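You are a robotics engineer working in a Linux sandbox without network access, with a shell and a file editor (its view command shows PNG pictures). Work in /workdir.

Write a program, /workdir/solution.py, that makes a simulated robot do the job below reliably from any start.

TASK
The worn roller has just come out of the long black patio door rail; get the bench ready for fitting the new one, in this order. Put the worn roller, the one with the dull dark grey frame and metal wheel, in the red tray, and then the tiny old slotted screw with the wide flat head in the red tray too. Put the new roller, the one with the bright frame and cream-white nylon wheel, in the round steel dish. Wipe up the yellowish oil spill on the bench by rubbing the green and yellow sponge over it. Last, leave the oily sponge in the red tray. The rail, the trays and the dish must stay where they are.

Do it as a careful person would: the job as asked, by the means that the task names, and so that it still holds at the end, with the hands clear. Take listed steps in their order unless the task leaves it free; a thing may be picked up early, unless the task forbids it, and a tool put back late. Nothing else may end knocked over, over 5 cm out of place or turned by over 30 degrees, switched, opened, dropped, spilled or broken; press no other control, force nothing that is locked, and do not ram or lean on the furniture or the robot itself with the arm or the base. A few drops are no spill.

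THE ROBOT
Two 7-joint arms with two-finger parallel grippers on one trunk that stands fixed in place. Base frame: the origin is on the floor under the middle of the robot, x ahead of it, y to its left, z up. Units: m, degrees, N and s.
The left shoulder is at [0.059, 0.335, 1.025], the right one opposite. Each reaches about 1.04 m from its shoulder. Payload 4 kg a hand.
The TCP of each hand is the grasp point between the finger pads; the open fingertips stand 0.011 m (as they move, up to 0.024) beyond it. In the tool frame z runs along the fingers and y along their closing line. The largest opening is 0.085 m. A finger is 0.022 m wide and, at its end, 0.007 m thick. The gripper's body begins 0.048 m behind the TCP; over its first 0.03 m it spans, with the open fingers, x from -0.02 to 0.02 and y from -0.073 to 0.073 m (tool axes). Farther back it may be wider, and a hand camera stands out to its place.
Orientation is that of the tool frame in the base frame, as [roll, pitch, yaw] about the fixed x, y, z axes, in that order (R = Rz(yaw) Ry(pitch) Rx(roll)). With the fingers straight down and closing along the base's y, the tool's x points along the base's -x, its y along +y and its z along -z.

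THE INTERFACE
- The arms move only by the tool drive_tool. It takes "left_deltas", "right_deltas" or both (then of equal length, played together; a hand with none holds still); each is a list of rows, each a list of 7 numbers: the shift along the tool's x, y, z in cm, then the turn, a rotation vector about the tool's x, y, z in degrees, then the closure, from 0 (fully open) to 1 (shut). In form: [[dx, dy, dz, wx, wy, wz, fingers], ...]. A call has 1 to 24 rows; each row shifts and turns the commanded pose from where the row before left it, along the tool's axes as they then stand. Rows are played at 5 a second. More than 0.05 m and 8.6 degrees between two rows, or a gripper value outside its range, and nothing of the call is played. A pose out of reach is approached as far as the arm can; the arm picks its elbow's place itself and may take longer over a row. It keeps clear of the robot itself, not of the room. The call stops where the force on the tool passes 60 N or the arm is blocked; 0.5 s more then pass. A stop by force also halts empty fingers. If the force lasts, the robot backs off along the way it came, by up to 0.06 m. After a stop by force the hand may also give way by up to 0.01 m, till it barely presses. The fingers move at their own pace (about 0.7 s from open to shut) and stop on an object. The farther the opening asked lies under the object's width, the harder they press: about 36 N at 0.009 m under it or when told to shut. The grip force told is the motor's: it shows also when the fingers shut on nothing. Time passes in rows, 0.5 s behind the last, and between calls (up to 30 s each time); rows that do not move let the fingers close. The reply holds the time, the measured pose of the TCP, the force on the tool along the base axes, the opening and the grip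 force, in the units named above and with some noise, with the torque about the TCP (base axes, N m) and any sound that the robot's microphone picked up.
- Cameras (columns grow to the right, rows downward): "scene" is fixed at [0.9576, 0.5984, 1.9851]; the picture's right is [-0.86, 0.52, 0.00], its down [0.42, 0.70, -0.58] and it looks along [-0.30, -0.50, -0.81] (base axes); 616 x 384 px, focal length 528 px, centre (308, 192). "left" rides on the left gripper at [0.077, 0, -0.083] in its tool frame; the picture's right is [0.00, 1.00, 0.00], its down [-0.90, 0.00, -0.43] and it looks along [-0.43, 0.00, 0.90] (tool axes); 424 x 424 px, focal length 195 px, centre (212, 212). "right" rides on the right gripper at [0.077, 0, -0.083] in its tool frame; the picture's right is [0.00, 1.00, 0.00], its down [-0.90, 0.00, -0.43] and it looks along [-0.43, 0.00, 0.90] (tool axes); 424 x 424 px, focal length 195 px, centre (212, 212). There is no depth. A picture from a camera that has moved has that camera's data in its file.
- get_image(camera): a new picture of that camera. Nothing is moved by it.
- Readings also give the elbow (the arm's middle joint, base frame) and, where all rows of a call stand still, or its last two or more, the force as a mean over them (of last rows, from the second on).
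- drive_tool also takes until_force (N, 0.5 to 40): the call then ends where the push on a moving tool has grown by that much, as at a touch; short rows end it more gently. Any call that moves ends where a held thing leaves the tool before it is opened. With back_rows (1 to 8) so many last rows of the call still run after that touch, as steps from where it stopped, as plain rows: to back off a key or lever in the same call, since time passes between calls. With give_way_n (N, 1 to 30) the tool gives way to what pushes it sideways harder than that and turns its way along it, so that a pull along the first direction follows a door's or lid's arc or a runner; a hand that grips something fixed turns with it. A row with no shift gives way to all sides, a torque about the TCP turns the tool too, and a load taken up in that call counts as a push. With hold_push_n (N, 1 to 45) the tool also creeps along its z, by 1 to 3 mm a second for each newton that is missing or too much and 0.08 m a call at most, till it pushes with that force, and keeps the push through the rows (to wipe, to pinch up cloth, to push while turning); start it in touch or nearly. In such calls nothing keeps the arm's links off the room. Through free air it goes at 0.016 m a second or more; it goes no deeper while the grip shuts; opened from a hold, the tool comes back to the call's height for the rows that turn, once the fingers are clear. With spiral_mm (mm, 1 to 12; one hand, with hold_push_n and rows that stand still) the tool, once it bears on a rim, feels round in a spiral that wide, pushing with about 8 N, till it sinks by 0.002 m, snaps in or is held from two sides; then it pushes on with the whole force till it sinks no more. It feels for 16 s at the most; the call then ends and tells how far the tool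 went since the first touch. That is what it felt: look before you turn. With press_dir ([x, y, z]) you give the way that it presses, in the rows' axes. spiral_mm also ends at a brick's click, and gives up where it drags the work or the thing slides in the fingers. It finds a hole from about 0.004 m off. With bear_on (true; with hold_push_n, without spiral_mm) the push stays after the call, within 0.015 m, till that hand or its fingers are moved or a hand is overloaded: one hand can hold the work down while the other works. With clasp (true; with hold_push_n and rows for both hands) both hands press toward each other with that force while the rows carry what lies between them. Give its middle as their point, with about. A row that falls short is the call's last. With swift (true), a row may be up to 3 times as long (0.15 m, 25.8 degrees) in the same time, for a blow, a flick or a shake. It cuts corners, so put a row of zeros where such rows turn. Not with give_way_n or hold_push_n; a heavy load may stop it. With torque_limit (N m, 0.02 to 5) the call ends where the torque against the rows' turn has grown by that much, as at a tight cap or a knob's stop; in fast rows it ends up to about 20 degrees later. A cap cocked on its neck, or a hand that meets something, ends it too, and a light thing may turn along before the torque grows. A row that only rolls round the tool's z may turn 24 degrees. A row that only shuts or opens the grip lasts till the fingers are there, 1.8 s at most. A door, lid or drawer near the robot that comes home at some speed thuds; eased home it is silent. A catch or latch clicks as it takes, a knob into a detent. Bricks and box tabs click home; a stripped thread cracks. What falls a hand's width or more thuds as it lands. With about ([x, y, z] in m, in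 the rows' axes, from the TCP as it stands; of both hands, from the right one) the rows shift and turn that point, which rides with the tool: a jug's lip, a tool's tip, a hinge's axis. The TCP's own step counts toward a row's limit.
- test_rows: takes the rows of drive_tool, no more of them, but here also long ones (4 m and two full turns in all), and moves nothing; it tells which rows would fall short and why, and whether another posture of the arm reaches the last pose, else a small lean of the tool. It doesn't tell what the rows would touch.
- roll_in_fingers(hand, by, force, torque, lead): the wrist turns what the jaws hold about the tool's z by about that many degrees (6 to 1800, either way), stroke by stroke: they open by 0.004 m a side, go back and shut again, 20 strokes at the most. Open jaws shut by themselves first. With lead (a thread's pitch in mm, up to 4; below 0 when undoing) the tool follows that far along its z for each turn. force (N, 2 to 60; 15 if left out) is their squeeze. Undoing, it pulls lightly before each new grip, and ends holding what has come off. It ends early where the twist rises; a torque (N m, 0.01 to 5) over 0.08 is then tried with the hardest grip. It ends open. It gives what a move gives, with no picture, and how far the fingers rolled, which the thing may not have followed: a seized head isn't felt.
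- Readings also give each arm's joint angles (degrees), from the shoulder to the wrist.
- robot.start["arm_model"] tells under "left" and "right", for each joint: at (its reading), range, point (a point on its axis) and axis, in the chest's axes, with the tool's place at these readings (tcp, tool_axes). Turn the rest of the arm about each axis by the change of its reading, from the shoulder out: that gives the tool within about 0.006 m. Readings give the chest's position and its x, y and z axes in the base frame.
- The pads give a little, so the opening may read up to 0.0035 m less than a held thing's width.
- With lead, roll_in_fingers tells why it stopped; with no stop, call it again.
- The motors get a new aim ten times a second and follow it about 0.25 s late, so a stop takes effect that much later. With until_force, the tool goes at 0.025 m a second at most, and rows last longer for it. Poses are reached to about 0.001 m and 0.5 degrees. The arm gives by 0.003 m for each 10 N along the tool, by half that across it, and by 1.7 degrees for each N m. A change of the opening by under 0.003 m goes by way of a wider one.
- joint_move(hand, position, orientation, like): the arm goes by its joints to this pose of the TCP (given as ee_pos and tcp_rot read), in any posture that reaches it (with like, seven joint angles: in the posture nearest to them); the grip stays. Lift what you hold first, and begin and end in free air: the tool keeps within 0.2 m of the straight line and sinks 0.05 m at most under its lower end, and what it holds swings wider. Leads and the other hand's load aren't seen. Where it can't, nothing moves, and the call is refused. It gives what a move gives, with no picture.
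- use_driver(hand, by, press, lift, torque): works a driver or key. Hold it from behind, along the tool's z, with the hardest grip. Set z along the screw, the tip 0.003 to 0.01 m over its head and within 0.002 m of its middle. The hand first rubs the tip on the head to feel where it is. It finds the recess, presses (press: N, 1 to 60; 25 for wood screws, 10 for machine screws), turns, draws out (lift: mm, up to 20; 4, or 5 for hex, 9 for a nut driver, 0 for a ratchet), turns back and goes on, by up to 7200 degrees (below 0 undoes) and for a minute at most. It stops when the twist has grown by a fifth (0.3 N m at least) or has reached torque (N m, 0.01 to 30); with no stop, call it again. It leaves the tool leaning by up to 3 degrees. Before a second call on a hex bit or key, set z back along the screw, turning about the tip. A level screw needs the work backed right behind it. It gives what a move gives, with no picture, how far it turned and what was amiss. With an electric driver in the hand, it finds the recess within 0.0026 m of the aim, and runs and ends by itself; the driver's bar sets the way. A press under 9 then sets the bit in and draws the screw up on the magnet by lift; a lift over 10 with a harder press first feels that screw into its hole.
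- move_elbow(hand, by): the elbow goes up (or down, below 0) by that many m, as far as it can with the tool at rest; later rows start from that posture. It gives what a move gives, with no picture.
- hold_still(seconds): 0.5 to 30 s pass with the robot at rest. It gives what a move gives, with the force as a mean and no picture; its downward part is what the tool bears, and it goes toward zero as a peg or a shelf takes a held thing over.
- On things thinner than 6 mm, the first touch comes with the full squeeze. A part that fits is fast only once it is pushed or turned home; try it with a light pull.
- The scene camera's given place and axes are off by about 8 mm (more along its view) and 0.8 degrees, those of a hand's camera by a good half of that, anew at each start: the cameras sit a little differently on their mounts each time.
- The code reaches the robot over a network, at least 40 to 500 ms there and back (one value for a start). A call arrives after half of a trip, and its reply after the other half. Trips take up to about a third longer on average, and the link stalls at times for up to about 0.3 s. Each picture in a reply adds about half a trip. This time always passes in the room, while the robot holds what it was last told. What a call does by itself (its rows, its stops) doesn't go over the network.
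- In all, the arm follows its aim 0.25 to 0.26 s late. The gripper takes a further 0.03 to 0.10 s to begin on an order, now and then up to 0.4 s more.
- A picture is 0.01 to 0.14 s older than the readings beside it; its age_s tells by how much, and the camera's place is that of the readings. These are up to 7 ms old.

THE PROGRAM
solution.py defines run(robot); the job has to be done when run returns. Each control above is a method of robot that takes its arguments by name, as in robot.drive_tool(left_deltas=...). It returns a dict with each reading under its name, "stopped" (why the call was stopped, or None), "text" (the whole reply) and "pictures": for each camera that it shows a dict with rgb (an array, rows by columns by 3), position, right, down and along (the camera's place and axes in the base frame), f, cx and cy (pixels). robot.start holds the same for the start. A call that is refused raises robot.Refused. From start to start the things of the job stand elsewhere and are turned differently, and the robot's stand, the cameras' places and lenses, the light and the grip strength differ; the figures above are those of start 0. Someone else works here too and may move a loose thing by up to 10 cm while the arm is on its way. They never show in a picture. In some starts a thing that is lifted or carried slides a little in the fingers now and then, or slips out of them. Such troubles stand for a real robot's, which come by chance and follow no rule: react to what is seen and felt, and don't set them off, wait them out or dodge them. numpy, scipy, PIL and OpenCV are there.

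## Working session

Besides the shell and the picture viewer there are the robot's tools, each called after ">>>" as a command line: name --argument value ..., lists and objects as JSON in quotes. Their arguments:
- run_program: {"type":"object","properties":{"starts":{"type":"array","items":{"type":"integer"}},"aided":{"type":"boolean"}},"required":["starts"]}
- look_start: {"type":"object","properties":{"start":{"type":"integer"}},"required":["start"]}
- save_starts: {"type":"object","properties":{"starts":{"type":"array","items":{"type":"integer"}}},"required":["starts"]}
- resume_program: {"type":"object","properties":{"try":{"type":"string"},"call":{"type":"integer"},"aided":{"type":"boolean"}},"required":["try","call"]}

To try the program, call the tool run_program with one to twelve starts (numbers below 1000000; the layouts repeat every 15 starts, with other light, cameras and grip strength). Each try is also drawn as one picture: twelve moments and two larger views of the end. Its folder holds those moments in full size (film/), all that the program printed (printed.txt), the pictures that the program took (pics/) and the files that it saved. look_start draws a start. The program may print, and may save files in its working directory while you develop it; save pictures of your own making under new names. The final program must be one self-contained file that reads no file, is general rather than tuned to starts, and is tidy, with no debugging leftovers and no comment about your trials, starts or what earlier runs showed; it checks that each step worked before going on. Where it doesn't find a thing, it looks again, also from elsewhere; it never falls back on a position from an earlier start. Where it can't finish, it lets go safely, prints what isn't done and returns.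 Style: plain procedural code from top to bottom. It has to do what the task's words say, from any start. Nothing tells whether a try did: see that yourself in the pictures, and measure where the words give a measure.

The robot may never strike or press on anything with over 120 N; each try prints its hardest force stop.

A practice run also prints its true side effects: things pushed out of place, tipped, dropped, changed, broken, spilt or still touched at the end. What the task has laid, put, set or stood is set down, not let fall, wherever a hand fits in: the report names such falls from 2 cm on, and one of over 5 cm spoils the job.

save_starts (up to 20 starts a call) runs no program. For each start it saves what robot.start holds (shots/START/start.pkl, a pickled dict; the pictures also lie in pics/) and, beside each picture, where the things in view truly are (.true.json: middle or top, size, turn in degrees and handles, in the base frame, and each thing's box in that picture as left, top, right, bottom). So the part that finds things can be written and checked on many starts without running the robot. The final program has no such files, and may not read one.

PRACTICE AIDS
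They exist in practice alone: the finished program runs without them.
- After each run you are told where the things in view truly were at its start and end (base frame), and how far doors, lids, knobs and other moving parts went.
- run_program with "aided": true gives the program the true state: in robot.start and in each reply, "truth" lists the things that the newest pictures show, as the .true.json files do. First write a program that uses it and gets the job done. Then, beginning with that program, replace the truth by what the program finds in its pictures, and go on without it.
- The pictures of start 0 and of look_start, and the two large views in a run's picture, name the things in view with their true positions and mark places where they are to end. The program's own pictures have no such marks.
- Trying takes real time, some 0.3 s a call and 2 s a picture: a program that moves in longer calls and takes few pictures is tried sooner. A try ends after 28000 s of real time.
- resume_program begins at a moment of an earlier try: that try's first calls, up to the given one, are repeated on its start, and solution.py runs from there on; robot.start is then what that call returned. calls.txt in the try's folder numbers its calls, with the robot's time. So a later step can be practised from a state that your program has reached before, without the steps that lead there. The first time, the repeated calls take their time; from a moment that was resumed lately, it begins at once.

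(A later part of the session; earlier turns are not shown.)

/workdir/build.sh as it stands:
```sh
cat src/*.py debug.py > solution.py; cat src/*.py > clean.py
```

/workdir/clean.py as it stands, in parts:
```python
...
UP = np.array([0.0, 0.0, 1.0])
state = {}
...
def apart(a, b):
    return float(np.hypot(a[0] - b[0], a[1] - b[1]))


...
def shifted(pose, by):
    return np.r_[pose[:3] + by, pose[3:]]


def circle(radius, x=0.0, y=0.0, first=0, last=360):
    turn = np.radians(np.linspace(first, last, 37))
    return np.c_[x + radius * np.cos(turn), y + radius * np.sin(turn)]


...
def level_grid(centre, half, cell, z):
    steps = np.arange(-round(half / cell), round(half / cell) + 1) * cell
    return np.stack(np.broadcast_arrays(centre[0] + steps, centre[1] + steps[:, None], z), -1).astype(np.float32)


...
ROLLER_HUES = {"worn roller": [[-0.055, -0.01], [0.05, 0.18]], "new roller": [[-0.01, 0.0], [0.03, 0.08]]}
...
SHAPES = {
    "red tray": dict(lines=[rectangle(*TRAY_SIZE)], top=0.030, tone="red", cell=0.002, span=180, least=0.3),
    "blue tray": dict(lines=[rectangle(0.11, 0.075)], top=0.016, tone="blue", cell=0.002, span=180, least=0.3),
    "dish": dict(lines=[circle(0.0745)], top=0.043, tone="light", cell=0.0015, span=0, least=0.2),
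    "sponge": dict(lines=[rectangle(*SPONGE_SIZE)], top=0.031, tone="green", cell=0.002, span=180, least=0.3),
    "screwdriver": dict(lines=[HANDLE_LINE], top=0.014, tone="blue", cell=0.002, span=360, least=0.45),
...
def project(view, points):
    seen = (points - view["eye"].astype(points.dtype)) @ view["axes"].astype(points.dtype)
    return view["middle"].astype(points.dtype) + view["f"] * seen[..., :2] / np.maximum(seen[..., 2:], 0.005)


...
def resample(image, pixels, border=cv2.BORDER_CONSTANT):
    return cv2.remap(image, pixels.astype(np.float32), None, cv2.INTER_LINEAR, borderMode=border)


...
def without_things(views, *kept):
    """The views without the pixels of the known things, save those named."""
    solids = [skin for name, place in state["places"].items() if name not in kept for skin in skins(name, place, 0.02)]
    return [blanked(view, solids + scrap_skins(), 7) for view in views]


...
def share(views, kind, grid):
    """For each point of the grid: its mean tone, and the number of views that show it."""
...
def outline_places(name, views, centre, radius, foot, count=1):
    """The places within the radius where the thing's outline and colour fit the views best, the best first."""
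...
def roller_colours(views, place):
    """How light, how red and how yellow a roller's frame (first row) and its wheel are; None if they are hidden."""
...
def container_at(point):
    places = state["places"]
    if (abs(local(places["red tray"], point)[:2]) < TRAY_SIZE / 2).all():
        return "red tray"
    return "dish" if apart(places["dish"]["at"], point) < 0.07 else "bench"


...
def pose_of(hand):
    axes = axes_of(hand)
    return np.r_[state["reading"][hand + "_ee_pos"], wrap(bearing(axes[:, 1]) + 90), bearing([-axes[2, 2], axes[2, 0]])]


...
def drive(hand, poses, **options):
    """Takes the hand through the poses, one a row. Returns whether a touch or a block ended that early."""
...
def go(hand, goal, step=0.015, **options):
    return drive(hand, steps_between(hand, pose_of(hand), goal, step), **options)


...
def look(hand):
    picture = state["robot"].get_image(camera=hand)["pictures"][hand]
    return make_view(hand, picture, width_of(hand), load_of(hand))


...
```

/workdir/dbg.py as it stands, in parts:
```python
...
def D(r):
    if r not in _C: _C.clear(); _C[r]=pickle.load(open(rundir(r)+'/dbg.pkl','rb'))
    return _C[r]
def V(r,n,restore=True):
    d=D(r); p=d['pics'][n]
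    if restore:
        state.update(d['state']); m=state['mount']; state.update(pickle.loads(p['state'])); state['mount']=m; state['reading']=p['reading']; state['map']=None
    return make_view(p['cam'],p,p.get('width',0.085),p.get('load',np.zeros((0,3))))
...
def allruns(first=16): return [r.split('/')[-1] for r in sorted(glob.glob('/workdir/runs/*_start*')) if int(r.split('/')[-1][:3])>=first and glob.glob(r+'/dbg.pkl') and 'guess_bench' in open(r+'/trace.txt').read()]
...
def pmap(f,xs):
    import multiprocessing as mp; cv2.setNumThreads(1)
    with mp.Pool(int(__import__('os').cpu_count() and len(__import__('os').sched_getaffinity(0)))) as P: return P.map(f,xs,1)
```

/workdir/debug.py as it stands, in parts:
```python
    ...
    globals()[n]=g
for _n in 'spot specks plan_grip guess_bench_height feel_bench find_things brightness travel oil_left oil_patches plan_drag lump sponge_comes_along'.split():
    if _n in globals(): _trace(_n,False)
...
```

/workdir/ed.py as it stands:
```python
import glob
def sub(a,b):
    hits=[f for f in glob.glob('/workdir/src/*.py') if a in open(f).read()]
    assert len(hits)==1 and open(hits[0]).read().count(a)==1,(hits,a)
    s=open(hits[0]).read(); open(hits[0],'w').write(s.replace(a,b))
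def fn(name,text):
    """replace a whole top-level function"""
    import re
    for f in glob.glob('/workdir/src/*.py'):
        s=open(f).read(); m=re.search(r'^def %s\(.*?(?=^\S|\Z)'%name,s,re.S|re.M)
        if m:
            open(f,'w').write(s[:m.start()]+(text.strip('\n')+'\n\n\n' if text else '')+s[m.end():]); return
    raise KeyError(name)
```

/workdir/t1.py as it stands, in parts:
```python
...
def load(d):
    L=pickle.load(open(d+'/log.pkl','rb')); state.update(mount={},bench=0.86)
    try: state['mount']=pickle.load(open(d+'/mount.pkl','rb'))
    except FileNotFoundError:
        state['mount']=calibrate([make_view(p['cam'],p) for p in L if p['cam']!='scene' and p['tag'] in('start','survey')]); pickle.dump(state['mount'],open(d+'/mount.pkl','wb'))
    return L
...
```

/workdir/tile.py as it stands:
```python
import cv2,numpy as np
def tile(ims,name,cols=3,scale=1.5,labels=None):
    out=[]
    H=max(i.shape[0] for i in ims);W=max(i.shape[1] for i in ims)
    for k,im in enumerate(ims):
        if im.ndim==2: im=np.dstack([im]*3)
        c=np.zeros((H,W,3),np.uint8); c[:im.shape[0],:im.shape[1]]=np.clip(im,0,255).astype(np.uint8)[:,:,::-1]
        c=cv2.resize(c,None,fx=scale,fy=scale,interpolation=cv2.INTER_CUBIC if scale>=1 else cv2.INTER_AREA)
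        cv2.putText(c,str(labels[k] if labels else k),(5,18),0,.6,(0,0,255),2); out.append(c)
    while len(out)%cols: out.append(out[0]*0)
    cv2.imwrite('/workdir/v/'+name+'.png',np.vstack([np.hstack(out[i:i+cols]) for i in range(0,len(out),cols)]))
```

```bash
cd /workdir; cat crop.py; cat t11.py; cat > t27.py <<'E'
from dbg import *
r='039_start542399'
ims=[];lab=[]
P={'worn':dict(at=np.array([0.5676,0.1324,0.9117]),yaw=-70.16,side=1),'new':dict(at=np.array([0.9924,-0.0865,0.8597]),yaw=127.6,side=1)}
for k,pl in P.items():
  for n in range(1,11):
    v=V(r,n); g=level_grid(pl['at'],0.06,0.0005,pl['at'][2]+0.013); px=project(v,g)
    c=roller_colours([v],pl)
    if c is None: continue
    print(k,n,c.round(2).tolist())
    ims.append(resample(v['picture']['rgb'],px)[::-1]); lab.append(f'{k}{n}')
  print(k,roller_colours([V(r,n) for n in range(1,11)],pl).round(2).tolist())
tile(ims,'o1',7,1,lab)
E
python t27.py
```

```text
from dbg import *
r=sys.argv[1]; key=sys.argv[2]; half=float(sys.argv[3]); ims=[]; ns=[int(x) for x in sys.argv[4:]]
for n in ns:
    v=V(r,n); t=truth(r,n,key); print(n,t)
    ims.append(resample(v['picture']['rgb'],project(v,level_grid(t,half,half/120,t[2]))))
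tile(ims,'o1',min(6,len(ns)),1,ns)
from dbg import *
def f(r):
    d=D(r); vs=[V(r,n) for n in range(1,11)]; V(r,11); out=r[4:]
    for b in (0.855,0.8597):
        state.update(bench=b,places={},scrap=[],map=None); out+=' %s'%find_things(vs)
        if b<0.858:
            def tv(h,g): raise GiveUp(g)
            clean.travel=tv; state['working']='left'
            try: feel_bench(vs)
            except GiveUp as e: g=e.args[0]; out+=' touch %s %.0f'%(g[:2].round(2),1000*min(apart(g,t['centre']) for p in d['pics'][:10] for t in p['truth']))
    t=truth(r,5,'slotted')
    out+=' '+' '.join('%.0f'%(1000*apart(state['places'][a]['at'],truth(r,5,b))) for a,b in(('worn roller','worn door'),('new roller','new nylon')) if a in state['places'])
    return out+' specks '+str([(round(float(s),3),t is not None and round(apart(p,t)*1000)) for s,p in state['specks']])
print('\n'.join(pmap(f,sys.argv[1:] or allruns())))
worn 5 [[-0.5299999713897705, -0.03999999910593033, 0.009999999776482582], [-0.3799999952316284, 0.07000000029802322, 0.18000000715255737]]
worn 10 [[-0.27000001072883606, -0.029999999329447746, 0.009999999776482582], [-0.05000000074505806, 0.07000000029802322, 0.18000000715255737]]
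worn [[-0.4000000059604645, -0.03999999910593033, 0.009999999776482582], [-0.17000000178813934, 0.07000000029802322, 0.18000000715255737]]
new 2 [[0.14000000059604645, 0.0, 0.0], [0.12999999523162842, 0.0, 0.10999999940395355]]
new 3 [[0.0, -0.009999999776482582, 0.0], [0.10999999940395355, 0.05000000074505806, 0.09000000357627869]]
new 4 [[-0.5600000023841858, -0.03999999910593033, 0.0], [0.10000000149011612, 0.03999999910593033, 0.07999999821186066]]
new [[-0.0, -0.009999999776482582, 0.0], [0.10999999940395355, 0.05000000074505806, 0.09000000357627869]]
```

View /workdir/v/o1.png

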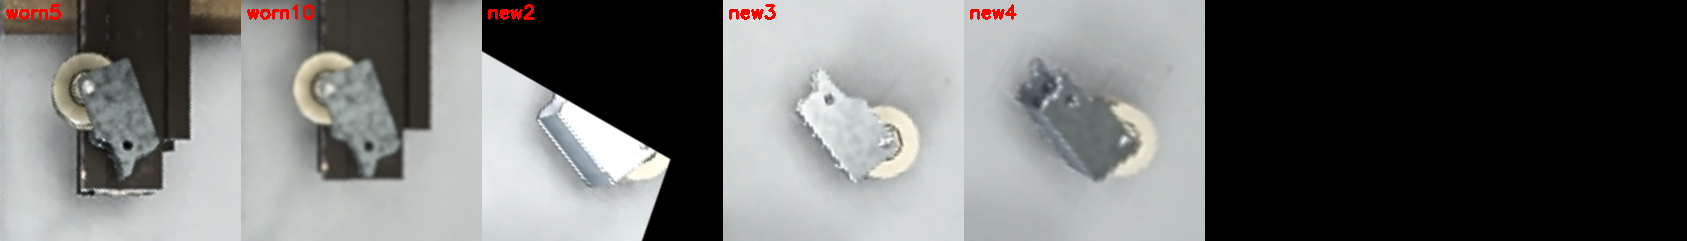

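```bash
cd /workdir; cat > t28.py <<'E'
from dbg import *
def f(r):
    d=D(r); out=[]
    try:
        st=pickle.loads(d['pics'][11]['state'])
    except Exception as e: return []
    pl=dict(st['places'])
    if '542399' in r: pl['worn roller']=dict(at=np.array([0.5676,0.1324,0.9117]),yaw=-70.16,side=1)
    if 'worn roller' not in pl or 'new roller' not in pl: return []
    vs=[V(r,n) for n in range(1,11)]
    for name in ('worn roller','new roller'):
        out.append((r,name,'pool',0,roller_colours(vs,pl[name])))
        for n,v in enumerate(vs):
            c=roller_colours([v],pl[name])
            if c is not None: out.append((r,name,'survey',n+1,c))
    for n in range(11,len(d['pics'])):
        if d['pics'][n]['cam']=='scene' or '542399' in r: continue
        v=V(r,n)
        for name in ('worn roller','new roller'):
            p=state['places'].get(name)
            if p and apart(p['at'],v['eye'])<0.2:
                vv=without_things([v],name,'rail','red tray','dish')
                q=outline_places(name,vv,p['at'],0.008,p['at'][2])
                if q and q[0]['score']>0.33:
                    c=roller_colours(vv,q[0])
                    if c is not None: out.append((r,name,container_at(p['at']),n,c))
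    return out
R=sum(pmap(f,allruns()),[])
pickle.dump(R,open('rollcol.pkl','wb')); print(len(R))
E
time python t28.py; cat > t29.py <<'E'
import pickle,numpy as np
np.set_printoptions(precision=3,suppress=True,linewidth=200)
R=[x for x in pickle.load(open('rollcol.pkl','rb')) if x[4] is not None]
for kind in ('pool','survey','bench','red tray','dish'):
  for name in ('worn roller','new roller'):
    C=np.array([x[4].ravel() for x in R if x[1]==name and x[2]==kind])
    if len(C): print(kind,name,len(C)); print(np.percentile(C,[0,2,50,98,100],axis=0))
E
python t29.py
```

```text
2577
pool worn roller 95
[[-1.223 -0.07  -0.029 -0.987  0.033  0.135]
 [-1.205 -0.069 -0.021 -0.943  0.033  0.144]
 [-1.072 -0.052  0.001 -0.592  0.053  0.168]
 [-0.706 -0.04   0.011 -0.233  0.071  0.183]
 [-0.396 -0.036  0.021 -0.17   0.071  0.185]]
pool new roller 95
[[-0.502 -0.042 -0.011  0.023  0.     0.   ]
 [-0.454 -0.038 -0.007  0.03   0.     0.017]
 [-0.25  -0.021  0.005  0.092  0.034  0.087]
 [ 0.002 -0.004  0.014  0.123  0.047  0.103]
 [ 0.052  0.001  0.017  0.143  0.05   0.105]]
survey worn roller 391
[[-1.551 -0.11  -0.069 -1.618 -0.023  0.006]
 [-1.423 -0.102 -0.06  -1.518 -0.007  0.027]
 [-1.073 -0.056  0.    -0.801  0.046  0.166]
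 [-0.377 -0.023  0.023 -0.084  0.075  0.192]
 [-0.273  0.003  0.037 -0.015  0.084  0.207]]
survey new roller 384
[[-0.614 -0.086 -0.106 -0.013  0.     0.   ]
 [-0.555 -0.071 -0.071  0.02   0.     0.   ]
 [-0.226 -0.02   0.004  0.096  0.034  0.085]
 [ 0.122  0.01   0.026  0.147  0.05   0.121]
 [ 0.221  0.024  0.032  0.17   0.052  0.135]]
bench worn roller 195
[[-1.404 -0.079 -0.023 -1.213  0.026  0.144]
 [-1.317 -0.07  -0.016 -1.105  0.041  0.152]
 [-0.993 -0.046  0.003 -0.842  0.054  0.174]
 [-0.707 -0.026  0.017 -0.669  0.073  0.188]
 [-0.578 -0.022  0.02  -0.554  0.078  0.195]]
bench new roller 423
[[-0.715 -0.072 -0.047 -0.158  0.     0.   ]
 [-0.573 -0.055 -0.026 -0.059  0.     0.   ]
 [ 0.016  0.     0.     0.082  0.041  0.099]
 [ 0.218  0.032  0.019  0.131  0.052  0.119]
 [ 0.291  0.042  0.03   0.171  0.053  0.159]]
red tray worn roller 747
[[-1.402 -0.106 -0.066 -1.439  0.002  0.04 ]
 [-1.337 -0.086 -0.046 -1.211  0.027  0.12 ]
 [-1.008 -0.048 -0.006 -0.751  0.058  0.16 ]
 [-0.297 -0.024  0.014 -0.108  0.078  0.189]
 [-0.158 -0.006  0.027  0.003  0.085  0.2  ]]
dish new roller 247
[[-0.64  -0.079 -0.05  -0.431  0.     0.   ]
 [-0.609 -0.067 -0.04  -0.367  0.     0.062]
 [-0.299 -0.02   0.    -0.174  0.038  0.104]
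 [ 0.133  0.015  0.026  0.111  0.046  0.123]
 [ 0.256  0.037  0.029  0.165  0.056  0.13 ]]
real	1m13.003s
user	2m19.442s
sys	0m2.680s
```

```bash
cd /workdir; cat >> t29.py <<'E'
import cv2
im=np.full((640,1800,3),255,np.uint8)
X=np.array([x[4].ravel() for x in R]); y=np.array([x[1]=='worn roller' for x in R]); kind=np.array([x[2] for x in R])
for k,(fx,fy) in enumerate([(lambda c:(c[3]+1.7)/2,lambda c:c[5]/0.22),(lambda c:((c[0]+c[3])/2+1.7)/2,lambda c:c[5]/0.22),(lambda c:(c[3]+1.7)/2,lambda c:(c[0]+1.7)/2)]):
    for c,w,kd in zip(X,y,kind):
        cv2.circle(im,(int(600*k+580*fx(c)),int(620-600*fy(c))),4 if kd=='pool' else 2,(0,0,255) if w else (255,0,0),1 if kd=='pool' else -1)
cv2.imwrite('v/o1.png',im)
for nm,s in (('light',-(X[:,0]+X[:,3])/2),('l+3y',-(X[:,0]+X[:,3])/2+3*X[:,5]),('l+6y',-(X[:,0]+X[:,3])/2+6*X[:,5]),('l+8y',-(X[:,0]+X[:,3])/2+8*X[:,5]),('l+10y',-(X[:,0]+X[:,3])/2+10*X[:,5]),('w+8y',-X[:,3]+8*X[:,5])):
    print(nm,[(kd,round(float(s[y&m].min()),2),round(float(s[~y&m].max()),2)) for kd,m in (('pool',kind=='pool'),('surv',kind=='survey'),('close',(kind!='pool')&(kind!='survey')))], np.percentile(s[y],[0.5,2,50]),np.percentile(s[~y],[50,98,99.5]))
E
python t29.py | tail -6
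```

```text
light [('pool', 0.28, 0.2), ('surv', 0.16, 0.3), ('close', 0.11, 0.51)] [0.209 0.238 0.888] [0.08 0.4  0.43]
l+3y [('pool', 0.81, 0.47), ('surv', 0.63, 0.56), ('close', 0.49, 0.87)] [0.667 0.735 1.381] [0.333 0.729 0.781]
l+6y [('pool', 1.34, 0.78), ('surv', 1.01, 0.97), ('close', 0.84, 1.24)] [1.111 1.22  1.847] [0.603 1.058 1.143]
l+8y [('pool', 1.7, 0.98), ('surv', 1.26, 1.24), ('close', 1.07, 1.5)] [1.403 1.529 2.173] [0.791 1.276 1.389]
l+10y [('pool', 2.03, 1.18), ('surv', 1.5, 1.5), ('close', 1.29, 1.76)] [1.557 1.781 2.483] [0.983 1.505 1.634]
w+8y [('pool', 1.5, 0.75), ('surv', 1.05, 0.94), ('close', 1.01, 1.47)] [1.238 1.405 2.018] [0.677 1.2   1.327]
```

View /workdir/v/o1.png

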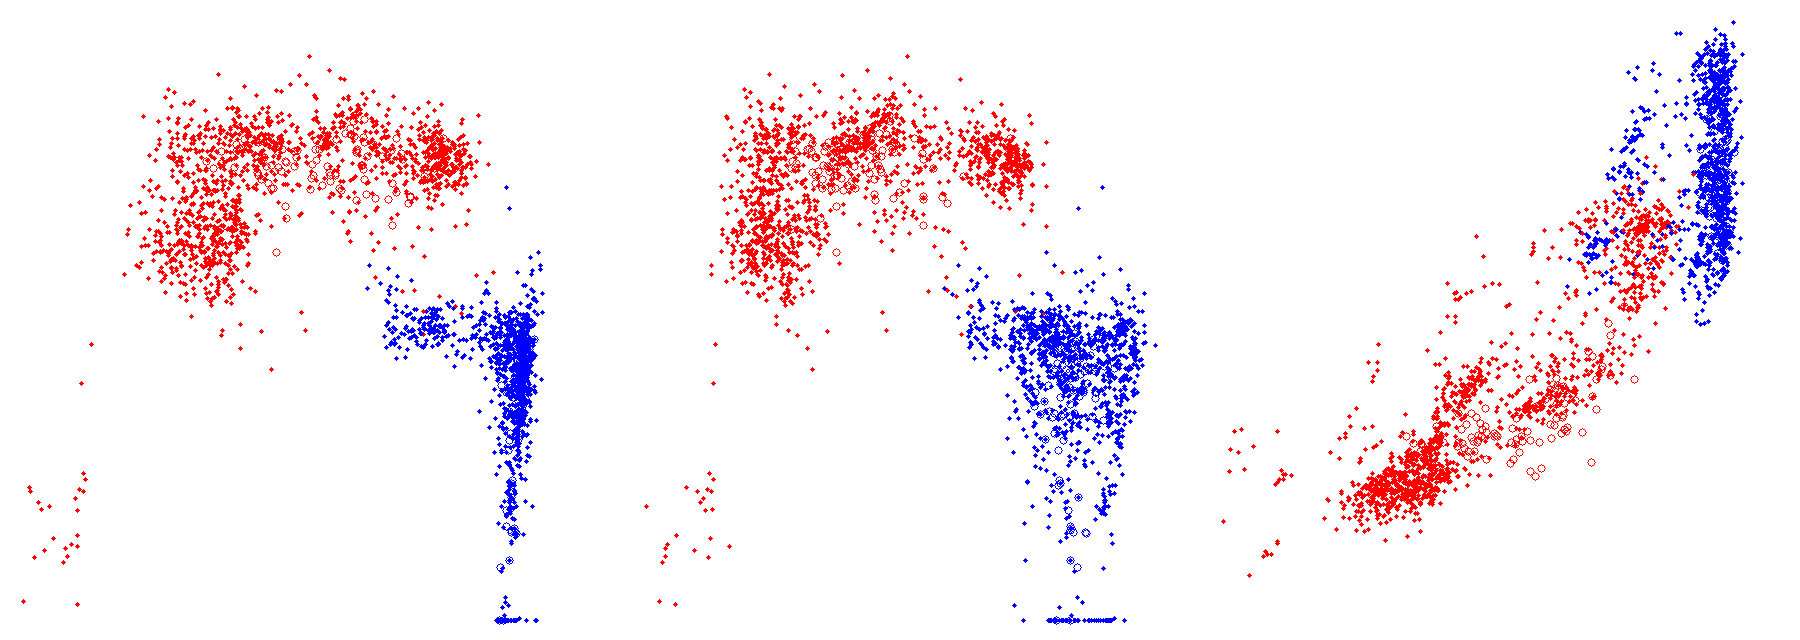

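```bash
cd /workdir; cat > /tmp/e.py <<'E'
import sys; sys.path.insert(0,'/workdir')
from ed import *
fn('looks_like','''
def looks_like(name, views, place):
    """Whether the colours at this place are that roller's; the worn one is darker, and its wheel is browner."""
    colours = roller_colours(views, place)
    if colours is None:
        return place["score"] > 0.3
    dullness = 8 * max(colours[1, 2] - 0.11, 0) - colours[:, 0].mean() - 0.47
    likeness = dullness if name == "worn roller" else -dullness
    return abs(colours[:, 1:] - ROLLER_HUES[name]).max() < 0.095 and likeness > (0.0 if len(views) > 2 else -0.3)
''')
fn('sponge_comes_along','''
def sponge_has_moved(views):
    """Whether these two views disagree on where the sponge's green top is."""
    foot = state["places"]["sponge"]["at"]
    grid = level_grid(foot, 0.1, 0.002, foot[2] + SHAPES["sponge"]["top"])
    in_both = share(views, "green", grid)[1] == 2
    first, second = (share([view], "green", grid)[0][in_both] > 0.5 for view in views)
    return (first & second).sum() < 0.92 * (first | second).sum()
''')
fn('part_from_sponge','''
def part_from_sponge(hand, pose):
    """The foam may catch on a pad, so the opened fingers dip before they rise, and wriggle if it still follows."""
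    for twist in (0, 4, 6, 8, 10):
        go(hand, shifted(pose, -0.005 * UP), 0.004, until_force=3)
        if twist:
            drive(hand, [pose_of(hand) + [0, 0, 0, twist * way, 0] for way in (1, 1, -1, -1, 0)], until_force=4)
        lying = look(hand)
        go(hand, shifted(pose, 0.025 * UP), 0.008)
        if not sponge_has_moved([lying, look(hand)]):
            return
''')
E
python /tmp/e.py; grep -n sponge_comes debug.py; sed -i 's/sponge_comes_along/sponge_has_moved/' debug.py; sh build.sh; cat t19.py; head -30 t15.py; head -30 t17.py
```

```text
27:for _n in 'spot specks plan_grip guess_bench_height feel_bench find_things brightness travel oil_left oil_patches plan_drag lump sponge_comes_along'.split():
"""replay of vision under changed exposure / cast / blur / noise"""
from dbg import *
import re,zlib
MODE=sys.argv[1]
def aug(r):
    rng=np.random.default_rng(zlib.crc32((r+MODE).encode())); A={}
    for c in('scene','left','right'):
        A[c]=dict(gain={'n':1,'b':rng.uniform(1.05,1.2),'d':rng.uniform(0.65,0.9)}[MODE[0]]*np.exp(rng.normal(0,0.03,3)*(MODE!='n')),blur=rng.uniform(0.01,0.65)*(MODE!='n'),noise=rng.uniform(0,2)*(MODE!='n'))
    for p in D(r)['pics']:
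        a=A[p['cam']]; im=p['rgb'].astype(np.float32)
        if a['blur']: im=cv2.GaussianBlur(im,(0,0),a['blur'])
        p['rgb']=np.clip(im*a['gain']+rng.normal(0,1,im.shape)*a['noise'],0,255).astype(np.uint8)
KEY={'worn roller':'worn door','new roller':'new nylon','screw':'slotted','sponge':'sponge','dish':'parts dish','red tray':'red scrap'}
def f(r):
  try:
    _=clean; import dbg; dbg._C.clear(); aug(r); out=[]
    vs=[V(r,n) for n in range(1,11)]; V(r,11); spill0=state['spill']; n0=len(state['specks']); cl0=state['clutter']
    t=truth(r,5,'slotted'); had=t is not None and any(apart(p,t)<0.008 for s,p in state['specks'])
    state.update(places={},scrap=[],map=None); m=find_things(vs)
    if m: out.append('MISSING %s'%m)
    for a in KEY:
        if a in state['places'] and apart(state['places'][a]['at'],truth(r,5,KEY[a]))>0.004: out.append('off %s %.0f'%(a,1000*apart(state['places'][a]['at'],truth(r,5,KEY[a]))))
    if abs(len(state['spill'])/len(spill0)-1)>0.3 or apart(state['spill'].mean(0),spill0.mean(0))>0.005: out.append('spill %d/%d'%(len(state['spill']),len(spill0)))
    if had and not any(apart(p,t)<0.008 for s,p in state['specks']): out.append('lost speck')
    fs=[round(float(s),3) for s,p in state['specks'] if t is None or apart(p,t)>0.008]
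    if fs and max(fs)>0.02: out.append('false specks %s'%fs)
    if len(state['scrap'])!=1: out.append('scrap %d'%len(state['scrap']))
    near=np.linalg.norm(map_grid()-state['centre'],axis=-1)<0.3; dc=((state['clutter']>0.002)&near).sum()-((cl0>0.002)&near).sum()
    if dc>300: out.append('clutter +%d'%dc)
    lastpic=None
    for l in open(rundir(r)+'/trace.txt'):
        m=re.search(r'pic v(\d+)',l)
        if m: lastpic=int(m[1])
        m=re.search(r'< spot ([a-z ]+) \[([v\d,]+)\] \[(.*?)\] (0.015|0.035|0.012|0.12) => {at=\[(.*?)\]',l)
        if m and m[1] in KEY and (m[4]!='0.12' or m[1]=='screw'):
            views=[V(r,int(x[1:])) for x in m[2].split(',')]
            p=spot(m[1],views,np.array(m[3].split(),float),float(m[4])); was=np.array(m[5].split(),float)
            if not p: out.append('lost %s %s'%(m[1],m[2]))
            elif apart(p['at'],was)>0.003: out.append('shift %s %s %.0f'%(m[1],m[2],1000*apart(p['at'],was)))
        if '< oil_left => []' in l:
            v=V(r,lastpic); clean.look_past_load=lambda p:v; o=oil_left()
            if len(o): out.append('FALSE OIL v%d %d'%(lastpic,len(o)))
    return r[4:]+': '+'; '.join(out) if out else ''
  except Exception as e: import traceback; return r+' EXC '+traceback.format_exc()[-200:]
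R=sys.argv[2:] or [r for r in allruns(27) if not r.startswith('029') and r not in('031_start156','027_start133','027_start130')]
print(len(R),'\n'.join(filter(None,pmap(f,R))))
from dbg import *
for r in sys.argv[1:]:
    P=D(r)['pics']; last=None; o=[]
    rail=D(r)['state']['places']['rail']
    for p in P:
        for t in p['truth'] or []:
            if 'slotted' in t['name']:
                c=np.array(t['centre']); s=pickle.loads(p['state'])['sweeps']
                if last is None or np.linalg.norm(c-last[0])>0.0015 or s!=last[1]:
                    o.append(f"v{p['n']} sw{s} {np.round(local(rail,c)*1000).astype(int)} t{t['tilt']}"); last=c,s
    print(r,rail['at'],round(rail['yaw'],1),rail['edge'],' | '.join(o[:6]))
from t16 import *
def g(r):
    vs=[V(r,n) for n in range(1,11)]; T=rail_truth(r); state['bench']=0.86; state['centre'][2]=0.86
    b=dark_bars(vs); p=find_rail(vs)
    if not p: return r,len(b),None
    return r,len(b),np.r_[local(T,p['at'])[:2]*1000,wrap(p['yaw']-T['yaw']),p['edge']*1000]
if __name__=='__main__':
    R=pmap(g,allruns()); print([x[0] for x in R if x[2] is None]); a=np.array([x[2] for x in R if x[2] is not None]); print(np.percentile(a,[0,10,50,90,100],axis=0)); print(min(x[1] for x in R),[x for x in R if x[2] is not None and (abs(x[2][:2]).max()>3.5 or '156' in x[0])])
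```

```bash
cd /workdir; sed -i "s/if not r.startswith('029')/if r[:3] not in ('029','033','034','035','036','038','040','041')/" t19.py; (nohup sh -c 'for m in n b d; do echo mode $m; nice python t19.py $m; done' > t19.log 2>&1 &); cp -r src bak/src_042
```

```text
(no output)
```

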